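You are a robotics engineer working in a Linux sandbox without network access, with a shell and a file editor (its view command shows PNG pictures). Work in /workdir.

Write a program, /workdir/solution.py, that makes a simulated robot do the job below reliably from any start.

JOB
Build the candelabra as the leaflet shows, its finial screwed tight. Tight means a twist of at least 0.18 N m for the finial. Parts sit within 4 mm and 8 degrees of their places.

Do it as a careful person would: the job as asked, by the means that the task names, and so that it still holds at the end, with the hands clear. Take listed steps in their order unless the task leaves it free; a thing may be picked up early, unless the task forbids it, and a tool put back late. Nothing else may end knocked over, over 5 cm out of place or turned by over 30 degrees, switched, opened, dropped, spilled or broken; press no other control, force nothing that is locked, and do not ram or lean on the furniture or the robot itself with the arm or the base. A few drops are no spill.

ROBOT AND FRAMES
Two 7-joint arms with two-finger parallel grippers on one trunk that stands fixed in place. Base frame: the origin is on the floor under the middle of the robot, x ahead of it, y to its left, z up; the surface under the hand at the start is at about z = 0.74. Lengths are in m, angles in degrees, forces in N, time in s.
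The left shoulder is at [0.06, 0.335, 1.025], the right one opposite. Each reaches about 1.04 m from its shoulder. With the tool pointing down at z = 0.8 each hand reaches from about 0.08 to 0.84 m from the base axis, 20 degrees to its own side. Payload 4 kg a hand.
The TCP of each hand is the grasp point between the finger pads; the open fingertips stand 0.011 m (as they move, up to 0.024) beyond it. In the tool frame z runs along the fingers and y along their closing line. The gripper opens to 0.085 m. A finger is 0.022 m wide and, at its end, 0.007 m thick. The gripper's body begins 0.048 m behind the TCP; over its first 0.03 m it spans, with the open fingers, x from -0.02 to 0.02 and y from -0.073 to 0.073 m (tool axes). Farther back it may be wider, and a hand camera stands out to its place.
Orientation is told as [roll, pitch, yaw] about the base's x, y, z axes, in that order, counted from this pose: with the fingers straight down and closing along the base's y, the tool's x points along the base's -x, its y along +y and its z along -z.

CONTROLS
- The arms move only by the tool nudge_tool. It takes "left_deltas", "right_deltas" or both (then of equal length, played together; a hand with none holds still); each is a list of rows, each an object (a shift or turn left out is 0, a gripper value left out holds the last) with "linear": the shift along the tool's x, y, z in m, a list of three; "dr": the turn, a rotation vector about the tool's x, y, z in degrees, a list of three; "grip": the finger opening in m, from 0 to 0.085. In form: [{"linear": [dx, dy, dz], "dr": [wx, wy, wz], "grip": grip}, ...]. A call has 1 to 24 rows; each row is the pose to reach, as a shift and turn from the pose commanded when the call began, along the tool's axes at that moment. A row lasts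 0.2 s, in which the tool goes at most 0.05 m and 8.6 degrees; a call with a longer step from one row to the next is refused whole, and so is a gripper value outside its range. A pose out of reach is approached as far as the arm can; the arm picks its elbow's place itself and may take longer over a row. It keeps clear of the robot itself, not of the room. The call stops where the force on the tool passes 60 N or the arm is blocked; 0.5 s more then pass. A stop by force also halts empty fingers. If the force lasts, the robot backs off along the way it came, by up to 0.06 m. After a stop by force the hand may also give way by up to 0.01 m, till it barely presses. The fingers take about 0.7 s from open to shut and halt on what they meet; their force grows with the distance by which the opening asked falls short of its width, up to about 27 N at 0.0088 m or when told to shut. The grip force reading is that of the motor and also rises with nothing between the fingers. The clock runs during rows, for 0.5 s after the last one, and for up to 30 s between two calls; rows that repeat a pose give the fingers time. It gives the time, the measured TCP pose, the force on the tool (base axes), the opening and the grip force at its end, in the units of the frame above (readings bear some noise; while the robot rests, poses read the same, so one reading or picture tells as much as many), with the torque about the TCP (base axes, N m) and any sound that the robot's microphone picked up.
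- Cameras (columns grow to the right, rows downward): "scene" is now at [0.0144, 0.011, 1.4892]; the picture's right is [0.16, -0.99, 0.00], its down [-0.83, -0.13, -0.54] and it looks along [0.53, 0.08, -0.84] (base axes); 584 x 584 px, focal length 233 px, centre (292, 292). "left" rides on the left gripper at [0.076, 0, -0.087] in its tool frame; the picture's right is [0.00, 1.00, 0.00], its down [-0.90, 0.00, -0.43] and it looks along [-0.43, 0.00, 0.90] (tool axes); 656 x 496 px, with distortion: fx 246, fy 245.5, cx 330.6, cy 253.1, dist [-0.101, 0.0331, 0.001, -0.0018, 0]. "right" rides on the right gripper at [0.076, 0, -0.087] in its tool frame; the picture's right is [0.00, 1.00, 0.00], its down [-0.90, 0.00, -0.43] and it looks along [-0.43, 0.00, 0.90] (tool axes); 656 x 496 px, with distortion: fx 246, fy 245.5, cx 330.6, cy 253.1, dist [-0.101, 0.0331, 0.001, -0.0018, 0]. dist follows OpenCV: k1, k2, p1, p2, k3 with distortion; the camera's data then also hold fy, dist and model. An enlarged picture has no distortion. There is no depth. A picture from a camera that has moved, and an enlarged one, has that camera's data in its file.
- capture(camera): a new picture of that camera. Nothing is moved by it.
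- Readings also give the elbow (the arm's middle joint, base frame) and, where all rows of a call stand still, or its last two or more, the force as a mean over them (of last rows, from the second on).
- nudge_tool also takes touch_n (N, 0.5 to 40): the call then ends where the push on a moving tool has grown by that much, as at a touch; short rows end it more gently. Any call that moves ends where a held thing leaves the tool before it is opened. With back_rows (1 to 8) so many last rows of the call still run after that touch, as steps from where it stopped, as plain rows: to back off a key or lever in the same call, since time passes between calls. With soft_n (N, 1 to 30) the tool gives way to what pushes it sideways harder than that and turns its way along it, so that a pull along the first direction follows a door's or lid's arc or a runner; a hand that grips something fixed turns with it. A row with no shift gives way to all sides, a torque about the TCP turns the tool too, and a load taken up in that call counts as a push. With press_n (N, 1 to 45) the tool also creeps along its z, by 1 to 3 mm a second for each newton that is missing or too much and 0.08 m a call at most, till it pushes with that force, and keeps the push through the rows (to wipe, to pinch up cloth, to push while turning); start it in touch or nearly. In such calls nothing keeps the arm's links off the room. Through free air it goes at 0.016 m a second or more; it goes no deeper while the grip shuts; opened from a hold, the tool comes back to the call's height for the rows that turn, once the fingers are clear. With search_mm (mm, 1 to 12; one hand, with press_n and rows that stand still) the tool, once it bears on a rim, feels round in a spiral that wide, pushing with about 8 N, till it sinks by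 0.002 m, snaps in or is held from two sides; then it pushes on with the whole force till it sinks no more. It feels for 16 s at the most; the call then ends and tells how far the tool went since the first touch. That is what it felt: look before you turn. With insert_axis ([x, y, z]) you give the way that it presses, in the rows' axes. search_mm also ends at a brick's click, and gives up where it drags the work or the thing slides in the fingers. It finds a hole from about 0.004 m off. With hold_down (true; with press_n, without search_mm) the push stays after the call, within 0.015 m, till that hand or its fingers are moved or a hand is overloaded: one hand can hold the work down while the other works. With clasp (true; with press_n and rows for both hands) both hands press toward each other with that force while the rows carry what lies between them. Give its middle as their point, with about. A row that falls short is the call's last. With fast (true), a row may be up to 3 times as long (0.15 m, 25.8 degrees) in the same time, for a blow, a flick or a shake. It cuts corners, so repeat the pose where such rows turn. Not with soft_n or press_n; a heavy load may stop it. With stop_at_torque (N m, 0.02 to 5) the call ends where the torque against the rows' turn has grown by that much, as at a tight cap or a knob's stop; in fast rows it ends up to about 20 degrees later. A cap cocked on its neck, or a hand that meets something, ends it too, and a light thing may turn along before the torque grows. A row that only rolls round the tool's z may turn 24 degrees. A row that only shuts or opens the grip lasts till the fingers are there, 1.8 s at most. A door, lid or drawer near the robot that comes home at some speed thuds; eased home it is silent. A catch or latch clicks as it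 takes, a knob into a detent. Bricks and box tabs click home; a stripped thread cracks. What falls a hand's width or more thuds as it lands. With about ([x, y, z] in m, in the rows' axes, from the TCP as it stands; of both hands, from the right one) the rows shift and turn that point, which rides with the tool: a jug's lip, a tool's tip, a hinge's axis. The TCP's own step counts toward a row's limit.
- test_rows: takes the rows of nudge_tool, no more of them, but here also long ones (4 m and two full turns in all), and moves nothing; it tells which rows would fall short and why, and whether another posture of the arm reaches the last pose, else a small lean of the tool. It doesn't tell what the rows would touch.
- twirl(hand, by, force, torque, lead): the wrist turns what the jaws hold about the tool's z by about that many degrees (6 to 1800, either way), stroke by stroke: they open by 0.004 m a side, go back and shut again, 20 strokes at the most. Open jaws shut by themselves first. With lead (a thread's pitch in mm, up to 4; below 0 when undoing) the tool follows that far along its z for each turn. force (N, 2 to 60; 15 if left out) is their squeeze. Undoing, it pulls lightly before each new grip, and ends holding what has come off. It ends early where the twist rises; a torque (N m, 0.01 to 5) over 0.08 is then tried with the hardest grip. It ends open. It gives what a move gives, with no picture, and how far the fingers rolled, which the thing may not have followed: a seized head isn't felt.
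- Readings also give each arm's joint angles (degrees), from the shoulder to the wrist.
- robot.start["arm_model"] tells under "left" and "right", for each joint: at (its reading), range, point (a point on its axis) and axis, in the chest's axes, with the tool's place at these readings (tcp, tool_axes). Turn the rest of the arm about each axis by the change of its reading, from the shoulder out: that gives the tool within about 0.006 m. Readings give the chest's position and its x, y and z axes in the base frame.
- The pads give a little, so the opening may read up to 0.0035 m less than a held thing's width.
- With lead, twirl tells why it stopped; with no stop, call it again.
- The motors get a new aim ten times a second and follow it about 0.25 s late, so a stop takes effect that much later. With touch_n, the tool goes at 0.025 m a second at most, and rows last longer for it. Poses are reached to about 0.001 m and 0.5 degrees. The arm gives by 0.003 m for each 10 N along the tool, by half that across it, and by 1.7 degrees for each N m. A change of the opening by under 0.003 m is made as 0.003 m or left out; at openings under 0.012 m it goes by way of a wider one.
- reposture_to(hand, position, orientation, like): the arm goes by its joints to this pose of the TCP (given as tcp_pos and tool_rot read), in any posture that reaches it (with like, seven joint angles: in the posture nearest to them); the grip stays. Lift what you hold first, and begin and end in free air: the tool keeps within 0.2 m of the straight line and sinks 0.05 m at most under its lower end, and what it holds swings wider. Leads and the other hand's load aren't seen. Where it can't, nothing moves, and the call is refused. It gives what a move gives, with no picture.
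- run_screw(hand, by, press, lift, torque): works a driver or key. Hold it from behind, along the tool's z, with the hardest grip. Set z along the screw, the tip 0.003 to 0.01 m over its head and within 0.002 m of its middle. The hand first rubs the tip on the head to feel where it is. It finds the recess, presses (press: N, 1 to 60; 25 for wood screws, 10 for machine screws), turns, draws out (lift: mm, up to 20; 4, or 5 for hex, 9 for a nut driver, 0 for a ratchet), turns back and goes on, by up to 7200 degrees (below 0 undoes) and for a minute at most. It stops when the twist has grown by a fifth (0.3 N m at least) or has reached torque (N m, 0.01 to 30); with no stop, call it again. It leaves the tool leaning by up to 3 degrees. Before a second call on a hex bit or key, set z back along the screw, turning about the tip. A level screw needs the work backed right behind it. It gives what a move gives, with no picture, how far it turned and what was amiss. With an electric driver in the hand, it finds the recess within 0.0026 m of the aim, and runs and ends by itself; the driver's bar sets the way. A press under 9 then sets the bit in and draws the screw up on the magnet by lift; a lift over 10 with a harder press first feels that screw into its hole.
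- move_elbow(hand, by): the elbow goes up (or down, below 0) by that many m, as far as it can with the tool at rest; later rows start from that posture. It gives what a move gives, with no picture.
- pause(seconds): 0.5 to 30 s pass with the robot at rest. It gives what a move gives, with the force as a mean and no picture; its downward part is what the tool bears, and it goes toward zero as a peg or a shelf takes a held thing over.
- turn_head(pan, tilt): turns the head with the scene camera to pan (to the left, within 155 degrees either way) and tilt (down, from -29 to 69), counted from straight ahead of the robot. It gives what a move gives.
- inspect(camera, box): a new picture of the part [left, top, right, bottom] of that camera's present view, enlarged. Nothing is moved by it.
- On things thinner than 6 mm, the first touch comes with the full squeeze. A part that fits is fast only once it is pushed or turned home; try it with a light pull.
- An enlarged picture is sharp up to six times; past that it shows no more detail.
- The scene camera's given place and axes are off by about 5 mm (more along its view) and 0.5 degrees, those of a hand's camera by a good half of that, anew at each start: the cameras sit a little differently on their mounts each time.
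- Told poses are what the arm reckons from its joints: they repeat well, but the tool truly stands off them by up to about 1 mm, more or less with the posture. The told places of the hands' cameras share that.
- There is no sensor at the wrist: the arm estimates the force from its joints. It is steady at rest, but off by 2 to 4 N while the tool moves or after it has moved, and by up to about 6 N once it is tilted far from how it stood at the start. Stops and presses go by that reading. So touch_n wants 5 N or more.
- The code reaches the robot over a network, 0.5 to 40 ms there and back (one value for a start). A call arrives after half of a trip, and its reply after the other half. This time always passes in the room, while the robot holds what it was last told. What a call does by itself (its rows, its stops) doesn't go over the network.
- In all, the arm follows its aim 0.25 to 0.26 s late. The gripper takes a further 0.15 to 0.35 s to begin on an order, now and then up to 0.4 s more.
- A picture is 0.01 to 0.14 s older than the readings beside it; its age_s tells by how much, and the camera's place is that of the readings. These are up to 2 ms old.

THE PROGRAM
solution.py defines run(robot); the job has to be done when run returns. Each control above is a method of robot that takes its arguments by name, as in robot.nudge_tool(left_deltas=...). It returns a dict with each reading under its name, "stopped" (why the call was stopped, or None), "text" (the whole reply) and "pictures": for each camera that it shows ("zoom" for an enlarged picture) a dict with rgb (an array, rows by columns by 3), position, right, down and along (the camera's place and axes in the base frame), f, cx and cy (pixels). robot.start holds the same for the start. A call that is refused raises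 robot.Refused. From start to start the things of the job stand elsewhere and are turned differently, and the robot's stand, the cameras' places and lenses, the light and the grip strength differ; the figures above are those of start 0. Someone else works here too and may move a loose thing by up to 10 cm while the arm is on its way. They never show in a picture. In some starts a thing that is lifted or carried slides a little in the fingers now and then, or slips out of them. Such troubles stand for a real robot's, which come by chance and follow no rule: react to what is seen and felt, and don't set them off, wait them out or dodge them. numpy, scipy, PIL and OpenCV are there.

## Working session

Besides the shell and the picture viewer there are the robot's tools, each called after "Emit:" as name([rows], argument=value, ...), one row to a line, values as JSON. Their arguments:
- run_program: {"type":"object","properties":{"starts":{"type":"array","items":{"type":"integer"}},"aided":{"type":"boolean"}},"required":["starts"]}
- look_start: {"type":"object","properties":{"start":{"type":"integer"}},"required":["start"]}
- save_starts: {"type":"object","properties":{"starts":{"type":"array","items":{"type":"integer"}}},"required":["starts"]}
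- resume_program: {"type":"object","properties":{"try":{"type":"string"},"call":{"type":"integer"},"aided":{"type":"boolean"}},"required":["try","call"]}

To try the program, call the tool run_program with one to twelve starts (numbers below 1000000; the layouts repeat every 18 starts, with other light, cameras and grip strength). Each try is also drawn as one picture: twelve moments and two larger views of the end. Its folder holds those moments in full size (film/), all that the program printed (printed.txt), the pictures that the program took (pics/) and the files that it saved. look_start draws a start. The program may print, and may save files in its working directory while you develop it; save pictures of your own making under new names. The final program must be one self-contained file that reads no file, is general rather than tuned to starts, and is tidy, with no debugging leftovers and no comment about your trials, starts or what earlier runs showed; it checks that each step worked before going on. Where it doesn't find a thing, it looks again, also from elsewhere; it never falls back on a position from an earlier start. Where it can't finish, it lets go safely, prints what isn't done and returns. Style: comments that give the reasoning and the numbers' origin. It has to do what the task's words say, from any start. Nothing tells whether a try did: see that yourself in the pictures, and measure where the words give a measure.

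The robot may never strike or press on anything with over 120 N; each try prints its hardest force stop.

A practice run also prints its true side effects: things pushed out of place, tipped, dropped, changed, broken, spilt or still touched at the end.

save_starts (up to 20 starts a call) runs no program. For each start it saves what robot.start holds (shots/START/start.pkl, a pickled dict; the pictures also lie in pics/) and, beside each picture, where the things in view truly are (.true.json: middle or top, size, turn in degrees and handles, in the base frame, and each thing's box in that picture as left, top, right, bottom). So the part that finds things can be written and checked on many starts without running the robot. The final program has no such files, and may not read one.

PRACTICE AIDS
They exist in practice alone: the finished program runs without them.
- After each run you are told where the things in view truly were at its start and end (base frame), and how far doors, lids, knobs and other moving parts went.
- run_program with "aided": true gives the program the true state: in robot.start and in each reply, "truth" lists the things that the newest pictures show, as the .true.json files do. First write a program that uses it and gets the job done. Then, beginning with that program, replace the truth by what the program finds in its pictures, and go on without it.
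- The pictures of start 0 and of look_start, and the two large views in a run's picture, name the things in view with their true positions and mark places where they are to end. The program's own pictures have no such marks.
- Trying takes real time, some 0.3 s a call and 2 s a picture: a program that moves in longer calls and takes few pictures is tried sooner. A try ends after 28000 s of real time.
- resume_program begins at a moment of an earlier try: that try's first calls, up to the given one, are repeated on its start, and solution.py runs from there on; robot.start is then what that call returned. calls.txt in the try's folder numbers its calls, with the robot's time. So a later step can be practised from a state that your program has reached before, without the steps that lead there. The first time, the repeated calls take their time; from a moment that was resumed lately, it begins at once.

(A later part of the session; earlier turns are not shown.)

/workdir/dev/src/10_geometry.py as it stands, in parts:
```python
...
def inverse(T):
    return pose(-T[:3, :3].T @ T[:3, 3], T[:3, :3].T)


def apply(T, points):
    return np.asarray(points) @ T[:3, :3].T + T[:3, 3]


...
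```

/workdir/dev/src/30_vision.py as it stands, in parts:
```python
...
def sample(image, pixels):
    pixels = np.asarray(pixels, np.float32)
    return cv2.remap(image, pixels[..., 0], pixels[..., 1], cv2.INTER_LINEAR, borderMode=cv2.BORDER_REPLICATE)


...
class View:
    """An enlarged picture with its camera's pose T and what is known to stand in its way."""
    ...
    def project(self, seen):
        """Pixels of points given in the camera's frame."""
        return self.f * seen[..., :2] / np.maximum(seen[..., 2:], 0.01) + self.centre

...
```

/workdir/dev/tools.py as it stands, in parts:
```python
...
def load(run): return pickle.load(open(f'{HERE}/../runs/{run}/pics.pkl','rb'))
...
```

```bash
cd /workdir; ls; ls dev dev/src; cat dev/src/*.py
```

```text
dev
pics
runs
shots
solution.py
start0
dev:
fix0_left.npy
fix0_right.npy
mont.py
mos.py
rect.py
shapefit.py
src
t1.py
t2.py
tools.py
x0.py

dev/src:
10_geometry.py
20_shapes.py
25_gripper.py
30_vision.py
import itertools

import cv2
import numpy as np
from scipy.spatial import cKDTree
from scipy.spatial.transform import Rotation

MM = 0.001
TABLE = 0.74                      # height of the table top, from the task
X, Y, Z = np.eye(3)
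DOWN = np.diag([-1.0, 1.0, -1.0])  # the tool's axes at roll = pitch = yaw = 0


# ---------------------------------------------------------------- poses (4 x 4 matrices)

def unit(v):
    v = np.asarray(v, float)
    return v / (np.linalg.norm(v, axis=-1, keepdims=True) + 1e-12)


def pose(position=(0, 0, 0), axes=np.eye(3)):
    T = np.eye(4)
    T[:3, :3], T[:3, 3] = axes, position
    return T


def rot(axis, degrees):
    return cv2.Rodrigues(unit(axis) * np.radians(degrees))[0]


def turn(axis, degrees, about=(0, 0, 0)):
    R = rot(axis, degrees)
    return pose(about - R @ about, R)


def inverse(T):
    return pose(-T[:3, :3].T @ T[:3, 3], T[:3, :3].T)


def apply(T, points):
    return np.asarray(points) @ T[:3, :3].T + T[:3, 3]


def shifted(T, by):
    return pose(T[:3, 3] + by, T[:3, :3])


def rotation_vector(R):
    """In degrees."""
    return Rotation.from_matrix(R[:3, :3]).as_rotvec(degrees=True)


def angle(a, b):
    return np.degrees(np.arccos(np.clip(unit(a) @ unit(b), -1, 1)))


def swing(a, b):
    """The least rotation that takes direction a to direction b."""
    axis = np.cross(a, b)
    return rot(axis if np.linalg.norm(axis) > 1e-9 else np.cross(a, [0.6, 0.48, 0.64]), angle(a, b))


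def heading(v):
    return np.degrees(np.arctan2(v[1], v[0]))


def along(degrees):
    return rot(Z, degrees) @ X


def nudged(T, x, frame):
    """T shifted by x[:3] and turned by x[3:] (radians) along and about the axes of a frame."""
    step = pose(x[:3], cv2.Rodrigues(np.asarray(x[3:6], float))[0])
    return frame @ step @ inverse(frame) @ T


def spread(mm, degrees):
    """Six standard deviations for nudged()."""
    return np.r_[np.broadcast_to(mm, 3) * MM, np.radians(np.broadcast_to(degrees, 3))]


def thinned(points, spacing):
    _, keep = np.unique(np.round(points / spacing).astype(int), axis=0, return_index=True)
    return points[keep]


# ---------------------------------------------------------------- shapes of the things

def lathe(profile, sides=48, at=(0, 0, 0)):
    """Rings of (radius, height), listed with the material to their left."""
    a = np.arange(sides) * 2 * np.pi / sides
    return np.array([np.c_[r * np.cos(a), r * np.sin(a), np.full(sides, z)] for r, z in profile]) + at


def prism(profile, at=(0, 0, 0)):
    """Rectangular rings of (half length, half width, height)."""
    return np.array([[(a, b, z), (-a, b, z), (-a, -b, z), (a, -b, z)] for a, b, z in profile]) + at


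def block(length, width, bottom, top, at=(0, 0, 0)):
    a, b = length / 2, width / 2
    return prism([(0, 0, bottom), (a, b, bottom), (a, b, top), (0, 0, top)], at)


def tube(path, radius, sides=24):
    """A round bar along a path of (x, z)."""
    centre = np.array([(x, 0, z) for x, z in path], float)
    legs = unit(np.diff(centre, axis=0))
    across = np.cross(Y, unit(np.r_[legs[:1], legs] + np.r_[legs, legs[-1:]]))
    a = np.arange(sides)[:, None] * 2 * np.pi / sides
    return np.array([c + radius * (np.cos(a) * u + np.sin(a) * Y) for c, u in zip(centre, across)])


class Shape:
    """A surface made of stacks of rings (mm), kept as short pieces of edge and as points.

    An edge shows in a picture where one of its two faces turns away from the camera, or where
    they meet in a crease. `unseen` stacks, such as clear glass, count for collisions alone.
    """

    def __init__(self, name, stuff, stacks, unseen=(), pitch=1.2, crease=42):
        self.name, self.stuff, self.pitch = name, stuff, pitch * MM
        stacks = [np.asarray(s, float) * MM for s in stacks]
        edges = np.concatenate([self._edges(s) for s in stacks])
        start, run, left, right = edges.transpose(1, 0, 2)
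        length = np.linalg.norm(run, axis=1)
        pieces = np.ceil(length / self.pitch - 1e-6).astype(int)
        owner = np.repeat(np.arange(len(pieces)), pieces)
        share = (np.arange(len(owner)) - np.repeat(np.cumsum(pieces) - pieces, pieces) + 0.5) / pieces[owner]
        self.points = start[owner] + share[:, None] * run[owner]
        self.tangents, self.lengths = unit(run)[owner], length[owner] / pieces[owner]
        self.left, self.right = left[owner], right[owner]
        self.crease = np.sum(self.left * self.right, axis=1) < np.cos(np.radians(crease))
        self.skin = np.concatenate([self._skin(s) for s in stacks])
        hull = np.concatenate([self.skin] + [self._skin(np.asarray(s, float) * MM) for s in unseen])
        self.cloud = thinned(hull, 2.5 * self.pitch)
        self.centre = (hull.min(0) + hull.max(0)) / 2
        self.radius = np.linalg.norm(hull - self.centre, axis=1).max()
        self.rims = {}

    @staticmethod
    def _edges(V):
        """Start, run and the two face normals of each edge of a stack."""
        W = np.roll(V, -1, axis=1)
        N = unit(np.cross(W[1:] - V[:-1], V[1:] - W[:-1]))
        round_ = np.stack([V, W - V, np.r_[N[:1], N], np.r_[N, N[-1:]]], axis=2)
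        upward = np.stack([V[:-1], V[1:] - V[:-1], np.roll(N, 1, axis=1), N], axis=2)
        return np.r_[round_.reshape(-1, 4, 3), upward.reshape(-1, 4, 3)]

    def _skin(self, V):
        points = []
        for lower, upper in zip(V[:-1], V[1:]):
            for s in np.linspace(0, 1, 2 + int(np.linalg.norm(upper - lower, axis=1).max() / self.pitch)):
                ring = lower + s * (upper - lower)
                run = np.roll(ring, -1, axis=0) - ring
                count = 1 + int(np.linalg.norm(run, axis=1).max() / self.pitch)
                points += [ring + run * k / count for k in range(count)]
        return thinned(np.concatenate(points), 0.7 * self.pitch)


def socket(quarter):
    mouth = prism([(6.5, 5.5, 26), (6.2, 5.2, 26), (5.2, 4.2, 25), (5.2, 4.2, 20)], (20.8, 0, 0))
    return mouth @ rot(Z, 90 * quarter).T


# All sizes are in mm, measured on enlarged pictures of the parts. Each part's origin is the
# middle of its underside (for an arm: of its peg), with z up as it is built in.
FOOT = Shape("foot", "brass", [
    lathe([(0, 0), (70, 0), (70, 4), (62, 11), (52, 16), (30, 26), (11, 41), (11, 50), (17, 55), (17, 60), (4, 60)], 72),
    lathe([(4, 60), (4, 147), (2.8, 148), (0, 148)], 24)], pitch=1.6)
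BALL = Shape("ball", "glass", [
    lathe([(4.4, 1.5), (5.9, 0), (14, 0), (14, 4), (21, 12), (25, 21), (25, 29), (21, 38), (14, 46), (14, 50),
           (5.9, 50), (4.4, 48.5), (4.4, 47)], 12)], crease=15)
HUB = Shape("hub", "brass", [
    lathe([(0, 0), (23, 0), (30, 6), (30, 26), (4.4, 26), (4.4, 20)], 72), *map(socket, range(4))])
FINIAL = Shape("finial", "brass", [
    lathe([(4.4, 4), (4.4, 1.3), (5.7, 0), (10.5, 0), (10.5, 16), (9.5, 16)]),
    lathe([(10.5, 16), (7.5, 20.2), (13, 28.3), (13, 42.5), (1.7, 60), (0, 60)], 8)], crease=25)
ARM = Shape("arm", "brass", [
    block(9.9, 7.7, 0, 20.6), block(12, 12, 20.6, 31.5),
    tube([(1.5, 30), (9.7, 42), (18.8, 45.3), (27.9, 44.8), (40.3, 33.7), (50.9, 15), (66.2, 6.1), (82.6, 10.5),
          (90.5, 22.7), (91, 29)], 4.8),
    lathe([(5, 27.2), (18, 33.7), (18, 35.8), (13.4, 35.8), (13.4, 59.3), (12.7, 60), (11.3, 60), (10.3, 59),
           (10.3, 45)], at=(91, 0, 0))])
DISH = Shape("dish", "brass", [lathe([(26.5, 17), (26.5, 15.3), (29.7, 15.3), (29.7, 17), (26.5, 17)], 72)],
             [lathe([(14, 0), (20, 0), (29.5, 8), (29.5, 15)])])
CANDLE = Shape("candle", "white", [
    lathe([(0, 0), (9, 0), (10, 1), (10, 100), (2.2, 103.7), (5, 112), (0.8, 128), (0, 128)], 36)])


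# ---------------------------------------------------------------- the gripper's shape

FULL = 0.085                           # the widest opening
CAMERA = np.array([0.076, 0, -0.087])  # the hand camera's place in the tool frame


def fingertip(opening):
    """How far the tips stand beyond the TCP. They swing on 57 mm links: 11 mm open, 24 mm shut."""
    return np.sqrt(0.05715 ** 2 - (opening / 2 - 0.005) ** 2) - 0.0328


def finger_boxes(opening):
    """Boxes (low corner, high corner; tool frame) round the pads, their links and the palm."""
    y, tip = opening / 2, fingertip(opening)
    side = [((-0.011, y, tip - 0.038), (0.011, y + 0.0075, tip)),
            ((-0.009, y + 0.007, tip - 0.038), (0.009, y + 0.015, tip - 0.006)),
            ((-0.020, y, -0.048), (0.020, y + 0.033, tip - 0.036))]
    boxes = side + [((a, -e, c), (d, -b, f)) for (a, b, c), (d, e, f) in side]
    return np.array(boxes + [((-0.02, -0.073, -0.095), (0.02, 0.073, -0.048))])


# ---------------------------------------------------------------- fitting shapes to pictures

def step(value, at, width):
    return np.clip((value - at) / width + 0.5, 0, 1)


def disc(radius):
    size = 2 * max(1, int(round(radius))) + 1
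    return cv2.getStructuringElement(cv2.MORPH_ELLIPSE, (size, size))


def sample(image, pixels):
    pixels = np.asarray(pixels, np.float32)
    return cv2.remap(image, pixels[..., 0], pixels[..., 1], cv2.INTER_LINEAR, borderMode=cv2.BORDER_REPLICATE)


def camera_pose(picture):
    axes = np.array([picture[k] for k in ("right", "down", "along")]).T
    return pose(picture["position"], Rotation.from_matrix(axes).as_matrix())


class View:
    """An enlarged picture with its camera's pose T and what is known to stand in its way."""

    def __init__(self, picture, correction, tool=None, opening=None):
        self.told = camera_pose(picture)
        self.T = self.told @ correction
        self.f = picture["f"]
        self.centre = np.array([picture["cx"], picture["cy"]]) - 0.5  # pixel middles lie at +0.5
        self.rgb = cv2.GaussianBlur(picture["rgb"].astype(np.float32), (0, 0), 0.8)
        self.level = cv2.GaussianBlur(self.rgb, (0, 0), 3) + 8
        self.size = np.array(self.rgb.shape[1::-1])
        self.tool, self.opening = tool, opening
        self.maps = None

    def project(self, seen):
        """Pixels of points given in the camera's frame."""
        return self.f * seen[..., :2] / np.maximum(seen[..., 2:], 0.01) + self.centre

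    def shows(self, seen, margin=3):
        """Which points (camera frame) lie in the picture and not behind the camera's own gripper."""
        pixels = self.project(seen)
        inside = np.all((pixels > margin) & (pixels < self.size - 1 - margin), axis=-1)
        if self.tool is not None:
            mount = inverse(self.tool) @ self.T
            rays = seen @ mount[:3, :3].T + 1e-9
            for low, high in finger_boxes(self.opening):
                a, b = (low - mount[:3, 3]) / rays, (high - mount[:3, 3]) / rays
                enter, leave = np.minimum(a, b).max(-1), np.maximum(a, b).min(-1)
                inside &= ~((enter < leave) & (enter < 0.99) & (leave > 0))
        return inside

    def edge_strength(self, pixels, normals, offsets):
        """How strongly (0 to 1) the colour changes across lines, at offsets along their normals."""
        tangents = normals[:, ::-1] * (1, -1)
        grid = pixels[:, None] + offsets[:, None] * normals[:, None]
        ahead, behind = (sum(sample(self.rgb, grid + side * normals[:, None] + t * tangents[:, None])
                             for t in (-1.5, 0, 1.5)) for side in (1, -1))
        change = (ahead - behind) / 3 / sample(self.level, grid)
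        red, green, blue = change.transpose(2, 0, 1)
        # Hue counts double: shadows and gleams change the brightness but hardly the hue.
        size = np.sqrt((red - green) ** 2 + (green - blue) ** 2 + (0.5 * change.mean(-1)) ** 2)
        return size / (size + 0.08)


def contour(shape, T, others=None):
    """The edge pieces that show of a shape at T (camera frame), with their outward directions.

    Returns their indices, the unit directions in the picture, and which lie on the outline.
    """
    sight = unit(shape.points - inverse(T)[:3, 3])
    a, b = np.sum(shape.left * sight, axis=1) < 0, np.sum(shape.right * sight, axis=1) < 0
    index = np.flatnonzero((a != b) | (shape.crease & a))
    seen = apply(T, shape.points[index])
    seen[:, 2] = np.maximum(seen[:, 2], 0.01)
    flat = seen[:, :2] / seen[:, 2:]

    def in_picture(direction):
        direction = direction @ T[:3, :3].T
        return direction[:, :2] - flat * direction[:, 2:]

    run = in_picture(shape.tangents[index])
    normals = unit(run[:, ::-1] * (1, -1))
    normals *= np.sign(np.sum(normals * in_picture(shape.left[index] + shape.right[index]), axis=1))[:, None]

    # A coarse depth picture of the skin tells which pieces are hidden.
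    cell = 1.3 * shape.pitch / seen[:, 2].min()
    corner = flat.min(0) - 4 * cell
    size = ((flat.max(0) - corner) / cell).astype(int) + 5

    def depths(points):
        points = points[points[:, 2] > 0.01]
        cells = np.floor((points[:, :2] / points[:, 2:] - corner) / cell).astype(int)
        keep = np.all((cells >= 0) & (cells < size), axis=1)
        depth = np.full(size[0] * size[1], 9.0)
        np.minimum.at(depth, cells[keep] @ (size[1], 1), points[keep, 2])
        return depth.reshape(size)

    own = depths(apply(T, shape.skin))
    here = tuple(((flat - corner) / cell).astype(int).T)
    beside = tuple(((flat - corner) / cell + 1.6 * normals).astype(int).T)
    keep = cv2.dilate(own, np.ones((3, 3)))[here] > seen[:, 2] - 1.5 * shape.pitch
    keep &= np.linalg.norm(run, axis=1) > 0.3  # an edge seen end-on has no direction
    if others is not None and len(others):
        keep &= cv2.erode(depths(others), np.ones((2, 2)))[here] > seen[:, 2] - 2 * MM
    outline = (a != b)[index] & (own[beside] > 8)
    return index[keep], normals[keep], outline[keep]


def match(shape, view, T, others, window):
    """Pair the edges of a shape at T (camera frame) with the picture's edges within a window (m)."""
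    index, normals, _ = contour(shape, T, others)
    seen = apply(T, shape.points[index])
    keep = view.shows(seen)
    index, normals, seen = index[keep], normals[keep], seen[keep]
    if len(index) < 8:
        return None
    pixels = view.project(seen)
    reach = max(window * view.f / np.median(seen[:, 2]), 2.0)
    stride = 0.5 if reach < 6 else 1.0
    offsets = np.arange(-np.ceil(reach / stride), np.ceil(reach / stride) + 1) * stride
    strength = view.edge_strength(pixels, normals, offsets)
    before, middle, after = strength[:, :-2], strength[:, 1:-1], strength[:, 2:]
    peak = (middle >= before) & (middle > after)
    # Below 0.2 a peak is the camera's grain.
    merit = peak * np.maximum(middle - 0.2, 0) * np.exp(-0.5 * (offsets[1:-1] / (0.6 * reach)) ** 2)
    best = np.arange(len(index)), merit.argmax(1)
    bend = np.minimum(before[best] - 2 * middle[best] + after[best], -1e-6)
    offset = offsets[1:-1][best[1]] + stride * np.clip(0.5 * (before[best] - after[best]) / bend, -0.5, 0.5)
    trust = np.minimum(merit[best] / 0.2, 1)
    return dict(index=index, normals=normals, goal=pixels + offset[:, None] * normals, trust=trust,
                metres=seen[:, 2] / view.f, offset=offset, reach=reach)


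def fit(shape, views, place, sigma, x=None, others=None, windows=(5, 3.5, 2.5, 1.5, 1, 0.6, 0.6)):
    """Find the parameters x at which a shape's edges lie on those of the pictures.

    place(x) gives the shape's pose in each view's camera frame; sigma is how far x may be from
    zero. Returns x and the share of the visible edges that found a partner close by.
    """
    x = np.zeros(len(sigma)) if x is None else np.array(x, float)
    others = others or [None] * len(views)
    for window in windows:
        pairs = [match(shape, v, T, o, window * MM) for v, T, o in zip(views, place(x), others)]
        found = [m for m in pairs if m]
        if not found:
            return x, 0.0

        def misfit(x):
            return np.concatenate([
                np.sum((v.project(apply(T, shape.points[m["index"]])) - m["goal"]) * m["normals"], axis=1) * m["metres"]
                for v, T, m in zip(views, place(x), pairs) if m])

        lengths = np.concatenate([shape.lengths[m["index"]] for m in found])
        trust = np.concatenate([m["trust"] for m in found])
        scale = np.concatenate([0.3 * m["reach"] * m["metres"] for m in found])
        error = misfit(x)
        slope = np.array([misfit(x + d) - error for d in np.diag(sigma) * 0.01]).T * 100
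        move = np.zeros(len(x))
        for _ in range(4):
            # Every 5 mm of edge counts as one measurement; far partners count for little.
            weight = trust * lengths / (5 * MM) / (scale ** 2 + (error + slope @ move) ** 2)
            move = -np.linalg.solve(slope.T * weight @ slope + np.eye(len(x)), slope.T * weight @ error + x / sigma)
        x += move * sigma
    close = np.exp(-0.5 * ((error + slope @ move) / scale) ** 2)
    return x, float(lengths @ (trust * close) / lengths.sum())


def fit_pose(shape, views, guess, sigma, frame=None, others=None, tries=0, enough=1.0):
    """The pose of a shape near a guess, and the quality of the fit (0 to 1).

    sigma applies in `frame`, by default level axes through the shape's middle. If the fit from
    the guess isn't good enough, up to `tries` more are started round it.
    """
    frame = pose(apply(guess, shape.centre)) if frame is None else frame
    cameras = [inverse(v.T) for v in views]
    hiders = None if others is None else [apply(C, others) for C in cameras]

    def place(x):
        T = nudged(guess, x, frame)
        return [C @ T for C in cameras]

    x, quality = fit(shape, views, place, sigma, None, hiders)
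    random = np.random.default_rng(0)
    for _ in range(tries):
        if quality >= enough:
            break
        start = random.normal(size=6) * sigma
        x, quality = max((x, quality), fit(shape, views, place, sigma, start, hiders), key=lambda f: f[1])
    return nudged(guess, x, frame), quality
```

```bash
cd /workdir; cat dev/x0.py; cat dev/tools.py; cat dev/shapefit.py; cat dev/mont.py; cat dev/mos.py; tail -40 solution.py
```

```text
import numpy as np, cv2, pickle, time
from scipy.spatial.transform import Rotation as Rot
R0=np.diag([-1.,1,-1])
def unit(v): v=np.asarray(v,float); return v/np.linalg.norm(v)
def rpy(r,p,y): return Rot.from_euler('xyz',[r,p,y],degrees=True).as_matrix()@R0
def torpy(R): return Rot.from_matrix(R@R0).as_euler('xyz',degrees=True)
CAMP=np.array([.076,0,-.087])
class B:
    def __init__(s,robot): s.r=robot; s.st=dict(robot.start); s.pics={}
    def call(s,n,**k):
        r=getattr(s.r,n)(**k); s.st.update({a:b for a,b in r.items() if a!='pictures'}); return r
    def pose(s,h): return np.array(s.st[h+'_tcp_pos']),rpy(*s.st[h+'_tool_rot'])
    def move(s,h,p,R=None,grip=None,step=.04,astep=8,**k):
        p0,Ra=s.pose(h); R=Ra if R is None else R
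        d=Ra.T@(np.array(p)-p0); w=Rot.from_matrix(Ra.T@R).as_rotvec(degrees=True)
        n=int(max(1,np.ceil(np.linalg.norm(d)/step),np.ceil(np.linalg.norm(w)/astep)))
        m=min(n,24)
        rows=[{'linear':list(d*i/n),'dr':list(w*i/n)} for i in range(1,m+1)]
        if grip is not None: rows[0]['grip']=grip
        r=s.call('nudge_tool',**{h+'_deltas':rows},**k)
        if r['stopped']: print('stopped',r['stopped']); return r
        if m<n: return s.move(h,p,R,None,step,astep,**k)
        return r
    def repost(s,h,p,R,like=None):
        k={} if like is None else {'like':list(like)}
        return s.call('reposture_to',hand=h,position=[float(x) for x in p],orientation=[float(x) for x in torpy(R)],**k)
    def zoom(s,h,pt,size,name):
        p,R=s.pose(h); c=s.r.start['pictures'][h]
        p0=np.array(s.r.start[h+'_tcp_pos']); Rs=rpy(*s.r.start[h+'_tool_rot'])
        T=R@Rs.T; C=p+T@(c['position']-p0); A=np.array([T@c[k] for k in('right','down','along')])
        q=A@(np.array(pt)-C); x=q[:2]/q[2]; r2=x@x; x=x*(1+c['dist'][0]*r2+c['dist'][1]*r2*r2)
        u=c['f']*x[0]+c['cx']; v=c['f']*x[1]+c['cy']; a=c['f']*size/2/q[2]
        box=[int(max(0,u-a)),int(max(0,v-a)),int(min(655,u+a)),int(min(495,v+a))]
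        r=s.call('inspect',camera=h,box=box); z=r['pictures']['zoom']
        z['tool']=(p,R); z['box']=box; z['truth']=r.get('truth'); s.pics[name]=z
        cv2.imwrite(name+'.png',z['rgb'][:,:,::-1]); print(name,box,z['rgb'].shape,z['f'],z['cx'],z['cy'])
        return z
    def dump(s): pickle.dump(s.pics,open('pics.pkl','wb'))
def things(b,name): return [t for t in b.r.start['truth'] if t['name']==name]
def view(b,h,pt,yaw,off,dist,pitch=0):
    """camera at dist from pt, off degrees from vertical on the camera's side"""
    R=rpy(0,pitch,yaw); back=-np.array([np.cos(np.radians(yaw)),np.sin(np.radians(yaw)),0])
    C=np.array(pt)+dist*(np.cos(np.radians(off))*np.array([0,0,1.])+np.sin(np.radians(off))*back)
    return C-R@CAMP,R
class Kin:
    def __init__(s,start,h):
        m=start['arm_model'][h]; c=np.array(start['chest position']); A=np.array(start['chest axes']).T
        s.at=np.array(m['at']); s.lo,s.hi=np.array(m['range']).T
        s.P=np.array(m['point'])@A.T+c; s.A=np.array(m['axis'])@A.T; s.A/=np.linalg.norm(s.A,axis=1)[:,None]
        s.p=A@np.array(m['tcp'])+c; s.R=Rot.from_matrix(A@np.array(m['tool_axes']).T).as_matrix()
    def fk(s,q):
        R=np.eye(3); t=np.zeros(3); P=[];A=[]
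        for p,a,d in zip(s.P,s.A,np.radians(q-s.at)):
            P.append(R@p+t); A.append(R@a); S=cv2.Rodrigues(a*d)[0]; t=t+R@(p-S@p); R=R@S
        return R@s.p+t,R@s.R,np.array(P),np.array(A)
    def ik(s,p,R,q,m=6):
        q=np.array(q,float)
        for i in range(80):
            p1,R1,P,A=s.fk(q); e=np.r_[p-p1,.3*cv2.Rodrigues(R@R1.T)[0].ravel()]
            if np.linalg.norm(e)<5e-4: return q
            J=np.r_[np.cross(A,p1-P).T,.3*A.T]; e*=min(1,.15/np.linalg.norm(e))
            q=np.clip(q+np.degrees(J.T@np.linalg.solve(J@J.T+1e-4*np.eye(6),e)),s.lo+m,s.hi-m)
def frame(z,x):
    z=unit(z); x=unit(np.array(x)-z*(z@np.array(x))); return np.c_[x,np.cross(z,x),z]
import glob,os,sys,pickle,json,time,numpy as np,cv2
HERE=os.path.dirname(os.path.abspath(__file__))
def source(upto='99'): return ''.join(open(f).read() for f in sorted(glob.glob(HERE+'/src/*.py')) if os.path.basename(f)[:2]<=upto)
exec(compile(source(),'src','exec'))
from mont import mont
def load(run): return pickle.load(open(f'{HERE}/../runs/{run}/pics.pkl','rb'))
def overlay(view,items,scale=1,im=None,others=None):
    if im is None:
        im=view.rgb[:,:,::-1]; im=np.clip(im*max(1,110/im.mean()),0,255).astype('u1'); im=cv2.resize(im,None,fx=scale,fy=scale,interpolation=cv2.INTER_CUBIC)
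    for shape,T in items:
        C=inverse(view.T)@T
        i,n,o=contour(shape,C,None if others is None else apply(inverse(view.T),others)); s=apply(C,shape.points[i]); k=view.shows(s)
        for p,oo in zip((view.project(s)[k]+.5)*scale-.5,o[k]): cv2.circle(im,(int(p[0]*8),int(p[1]*8)),6,(0,255,0) if oo else (255,255,0),-1,cv2.LINE_AA,3)
    return im
def show(T,shape=None):
    p=T[:3,3] if shape is None else apply(T,shape.centre)
    return f'{np.round(p*1000,1)} yaw {heading(T[:3,0]):.1f} tilt {angle(T[:3,2],Z):.1f}'
from tools import *
FIX={h:np.load(f'{HERE}/fix0_{h}.npy') for h in('left','right')}
def raw_points(stacks,pitch,base=None):
    e=np.concatenate([Shape._edges(np.asarray(s,float)*MM) for s in stacks]); st,run=e[:,0],e[:,1]
    if base is None:
        pieces=np.ceil(np.linalg.norm(run,axis=1)/pitch-1e-6).astype(int); owner=np.repeat(np.arange(len(pieces)),pieces)
        base=owner,(np.arange(len(owner))-np.repeat(np.cumsum(pieces)-pieces,pieces)+.5)/pieces[owner]
    return st[base[0]]+base[1][:,None]*run[base[0]],base
def shapefit(build,par,items,psig=1.,vs=(.6,.3),windows=(3,2,1.5,1,.7,.5,.5,.4,.4),**kw):
    """items: (view, world pose guess, group, group sigma)"""
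    keys=list(par); p0=np.array([par[k] for k in keys],float); p=p0.copy(); groups=sorted({i[2] for i in items}); n=len(keys)
    gs={i[2]:i[3] for i in items}
    sig=np.r_[np.full(n,psig),np.concatenate([gs[g] for g in groups]),np.tile(spread(*vs),len(items))]; x=np.zeros(len(sig))
    def place(x,k,c):
        v,T,g,_=items[k]; a=n+6*groups.index(g); b=n+6*len(groups)+6*k; F=pose(apply(T,c))
        return inverse(v.T)@nudged(nudged(T,x[a:a+6],F),x[b:b+6],F)
    c=Shape('s','brass',build(**par),**kw).centre
    for w in windows:
        p=p0+x[:n]; st=build(**dict(zip(keys,p))); S=Shape('s','brass',st,**kw); P,base=raw_points(st,S.pitch)
        ms=[match(S,items[k][0],place(x,k,c),None,w*MM) for k in range(len(items))]
        def res(x,P): return np.concatenate([np.sum((items[k][0].project(apply(place(x,k,c),P[m['index']]))-m['goal'])*m['normals'],1)*m['metres'] for k,m in enumerate(ms)])
        e=res(x,P); J=[]
        for i in range(len(x)):
            d=np.zeros(len(x)); d[i]=sig[i]*.01
            J.append((res(x+d,raw_points(build(**dict(zip(keys,p+d[:n]))),S.pitch,base)[0] if i<n else P)-e)*100)
        J=np.array(J).T; L=np.concatenate([S.lengths[m['index']]*m['trust'] for m in ms]); sc=np.concatenate([.3*m['reach']*m['metres'] for m in ms]); mv=np.zeros(len(x))
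        for _ in range(5):
            W=L/.002/(sc**2+(e+J@mv)**2); H=J.T*W@J+np.eye(len(x)); mv=-np.linalg.solve(H,J.T*W@e+x/sig)
        x+=mv*sig
    sd=np.sqrt(np.diag(np.linalg.inv(H)))*sig
    print(' '.join(f'{k}={a:.2f}({b:.2f})' for k,a,b in zip(keys,p0+x[:n],sd)))
    S=Shape('s','brass',build(**dict(zip(keys,p0+x[:n]))),**kw)
    Ts=[items[k][0].T@place(x,k,c) for k in range(len(items))]
    for g in groups: print(' group',g,show([T for T,i in zip(Ts,items) if i[2]==g][0]))
    print(' q',[round(fit_pose(S,[i[0]],T,spread(.3,.3))[1],2) for i,T in zip(items,Ts)])
    return [overlay(i[0],[(S,T)]) for i,T in zip(items,Ts)]
def V(P,name,h,opening=.085,tool=True): return View(P[name],FIX[h],pose(P[name]['tool'][0],P[name]['tool'][1]) if tool else None,opening)
def pre(S,v,T,sg=spread(4,4)): return fit_pose(S,[v],T,sg,tries=10)[0]
import sys,cv2,numpy as np
def mont(files,cols=3,W=620,out='/tmp/a.png',H=None):
    ims=[cv2.imread(f) if isinstance(f,str) else f for f in files]
    H=H or int(W*max(i.shape[0]/i.shape[1] for i in ims))
    rows=-(-len(ims)//cols); M=np.zeros((rows*H,cols*W,3),np.uint8)
    for i,(f,im) in enumerate(zip(files,ims)):
        s=min(W/im.shape[1],H/im.shape[0]); im=cv2.resize(im,None,fx=s,fy=s,interpolation=cv2.INTER_AREA if s<1 else cv2.INTER_CUBIC)[:H,:W].copy()
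        if isinstance(f,str): cv2.putText(im,f.split('/')[-1][:-4],(4,16),0,.55,(0,255,255),1)
        M[(i//cols)*H:(i//cols)*H+im.shape[0],(i%cols)*W:(i%cols)*W+im.shape[1]]=im
    cv2.imwrite(out,M)
if __name__=='__main__': mont(sys.argv[3:],int(sys.argv[1]),int(sys.argv[2]))
import pickle,cv2,numpy as np
def mosaic(P):
    zs=[P[f's{k}'] for k in range(6)]; f=zs[0]['f']
    x0=min(-z['cx'] for z in zs); y0=min(-z['cy'] for z in zs); x1=max(584-z['cx'] for z in zs); y1=max(584-z['cy'] for z in zs)
    M=np.zeros((int(y1-y0)+2,int(x1-x0)+2,3),np.uint8)
    for z in zs:
        a,b=int(round(-z['cx']-x0)),int(round(-z['cy']-y0)); M[b:b+584,a:a+584]=z['rgb']
    return dict(zs[0],rgb=M,cx=-x0,cy=-y0)
        s.p=A@np.array(m['tcp'])+c; s.R=Rot.from_matrix(A@np.array(m['tool_axes']).T).as_matrix()
    def fk(s,q):
        R=np.eye(3); t=np.zeros(3); P=[];A=[]
        for p,a,d in zip(s.P,s.A,np.radians(q-s.at)):
            P.append(R@p+t); A.append(R@a); S=cv2.Rodrigues(a*d)[0]; t=t+R@(p-S@p); R=R@S
        return R@s.p+t,R@s.R,np.array(P),np.array(A)
    def ik(s,p,R,q,m=6):
        q=np.array(q,float)
        for i in range(80):
            p1,R1,P,A=s.fk(q); e=np.r_[p-p1,.3*cv2.Rodrigues(R@R1.T)[0].ravel()]
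            if np.linalg.norm(e)<5e-4: return q
            J=np.r_[np.cross(A,p1-P).T,.3*A.T]; e*=min(1,.15/np.linalg.norm(e))
            q=np.clip(q+np.degrees(J.T@np.linalg.solve(J@J.T+1e-4*np.eye(6),e)),s.lo+m,s.hi-m)
def frame(z,x):
    z=unit(z); x=unit(np.array(x)-z*(z@np.array(x))); return np.c_[x,np.cross(z,x),z]
def run(robot):
    b=B(robot); t0=time.time()
    f=np.array(things(b,'candelabra foot')[0]['centre']); f[2]=.8
    for h,sg in(('left',1),('right',-1)):
        p,R=b.pose(h); b.move(h,[p[0],p[1],1.12]); b.move(h,[.4,sg*.5,1.12],rpy(0,0,sg*40))
    for h,sg in(('left',1),('right',-1)):
        for i,(yaw,off,dist,pitch) in enumerate([(0,0,.3,0),(0,25,.3,0),(0,45,.32,-25),(60,20,.3,0),(120,20,.3,0),(180,20,.3,0),(180,0,.34,0),(240,20,.3,0),(270,45,.32,-25),(90,45,.32,-25)]):
            p,R=view(b,h,f,sg*yaw,off,dist,pitch)
            q,Rq=b.pose(h); b.move(h,[q[0],q[1],max(q[2],1.0)])
            if i==9: b.move(h,[q[0],q[1],1.02],rpy(0,0,sg*180))
            b.move(h,[p[0],p[1],max(p[2],1.0)],R); b.move(h,p,R)
            b.zoom(h,f,.19,f'f_{h}{i}')
        b.move(h,[.4,sg*.45,1.1],rpy(0,0,sg*40))
    if abs(f[0]-.481)<.002:
        H=np.array([.5,.2,1.0]); R=frame([0,1,-.0],[-1,0,0]); R=Rot.from_euler('z',20,degrees=True).as_matrix()@R
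        b.move('left',H,rpy(0,0,0)); b.move('right',np.array([.47,-.25,1.13])-R@CAMP,R)
        b.zoom('right',H+[-.02,0,.14],.42,'g_x')
        b.move('left',H,rpy(0,0,90)); b.zoom('right',H+[0,0,.14],.42,'g_y'); b.pics['gl']=b.pose('left')
        b.move('left',H,grip=.025); b.zoom('right',H+[0,0,.14],.42,'g_y25')
        for d in ([0,0,0],[0,0,0],[.0003,0,0],[.0003,0,0],[0,.0005,0],[0,.0005,0],[0,0,.001],[0,0,.001],[0,0,.005],[0,0,.005],[0,0,.02],[0,0,-.02],[-.001,0,0],[.05,0,0],[0,0,0]):
            p0,Ra=b.pose('left'); r0=np.array(b.st['left_tool_rot']); b.call('nudge_tool',left_deltas=[{'linear':d}]); p1,_=b.pose('left')
            print('MV',d,np.round(Ra.T@(p1-p0)*1e3-np.array(d)*1e3,2),np.round(b.st['left_tool_rot']-r0,1),b.st['left_wrist_force'],b.st['time'])
        for n in range(3):
            p0,Ra=b.pose('left'); b.call('nudge_tool',left_deltas=[{'linear':[0,0,.001*i]} for i in range(1,11)],touch_n=6); p1,_=b.pose('left'); print('MV slow',np.round(Ra.T@(p1-p0)*1e3,2),b.st['left_tool_rot'],b.st['left_wrist_force'],b.st['time'])
    b.dump()
```

```bash
cd /workdir/dev; python3 mont.py 5 380 ../runs/007_start0/f_left{0,1,2,3,4,5,6,7,8,9}.png ../runs/007_start0/g_x.png ../runs/007_start0/g_y.png ../runs/007_start0/g_y25.png ../runs/007_start14/f_right{1,2}.png; ls ../runs/007_start0 | head -50
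```

```text
calls.txt
f_left0.png
f_left1.png
f_left2.png
f_left3.png
f_left4.png
f_left5.png
f_left6.png
f_left7.png
f_left8.png
f_left9.png
f_right0.png
f_right1.png
f_right2.png
f_right3.png
f_right4.png
f_right5.png
f_right6.png
f_right7.png
f_right8.png
f_right9.png
film
film.png
g_x.png
g_y.png
g_y25.png
pics
pics.pkl
printed.txt
solution.py
```

View /tmp/a.png

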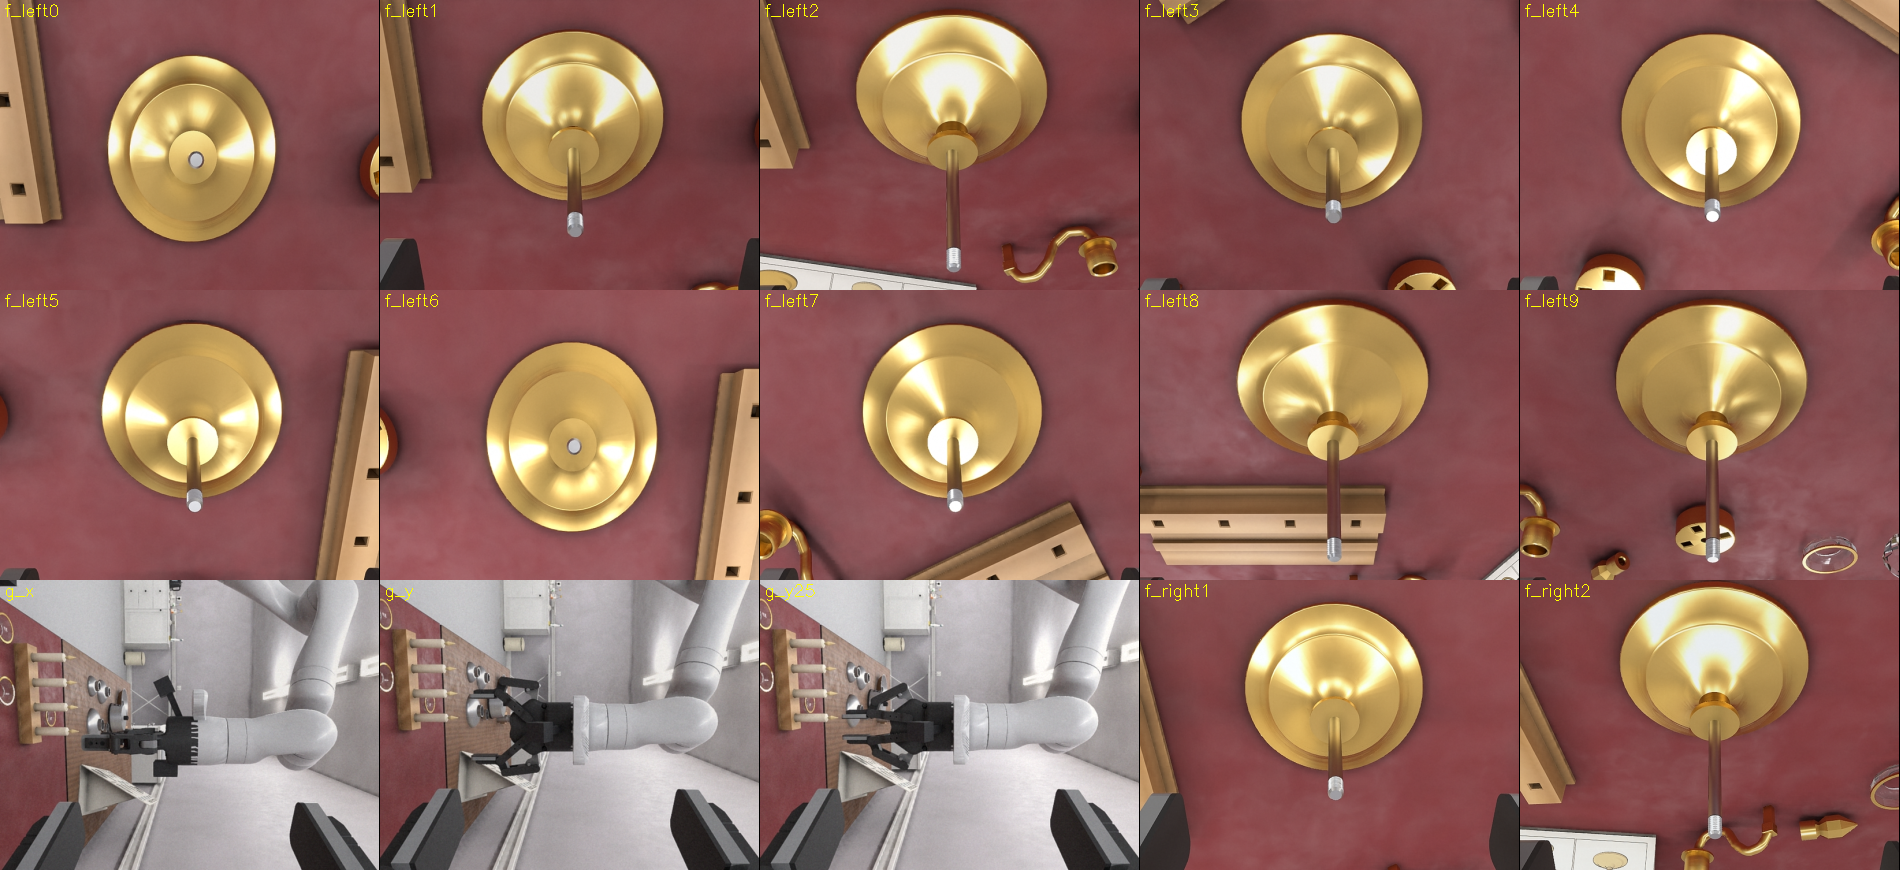

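```bash
cd /workdir/dev; cat > t3.py <<'E'
from tools import *
P=load('007_start0')
fix=np.load('fix0_right.npy')
ims=[]
for n in('g_x','g_y','g_y25'):
    v=View(P[n],fix)
    H=np.array([.5,.2,1.0])
    # plane y=0.2 ; x across, z up
    s=2.0
    xs=np.arange(-130,130,1/s); zs=np.arange(330,-40,-1/s)
    G=np.stack(np.meshgrid(xs,zs),-1)
    W=H+np.stack([G[...,0],0*G[...,0],G[...,1]],-1)*MM
    px=v.project(apply(inverse(v.T),W))
    im=sample(P[n]['rgb'],px)[:,:,::-1].copy()
    im=(255*(im/255.)**.6).astype('u1')
    for x in range(-120,130,20): cv2.line(im,(int((x+130)*s),0),(int((x+130)*s),2000),(0,255,0) if x else (0,0,255),1); cv2.putText(im,str(x),(int((x+130)*s)+1,12),0,.35,(255,0,0))
    for z in range(-40,330,20): cv2.line(im,(0,int((330-z)*s)),(2000,int((330-z)*s)),(0,255,0) if z else (0,0,255),1); cv2.putText(im,str(z),(2,int((330-z)*s)-2),0,.35,(255,0,0))
    ims.append(im)
cv2.imwrite('/tmp/a.png',np.hstack(ims))
E
python3 t3.py
```

```text
(no output)
```

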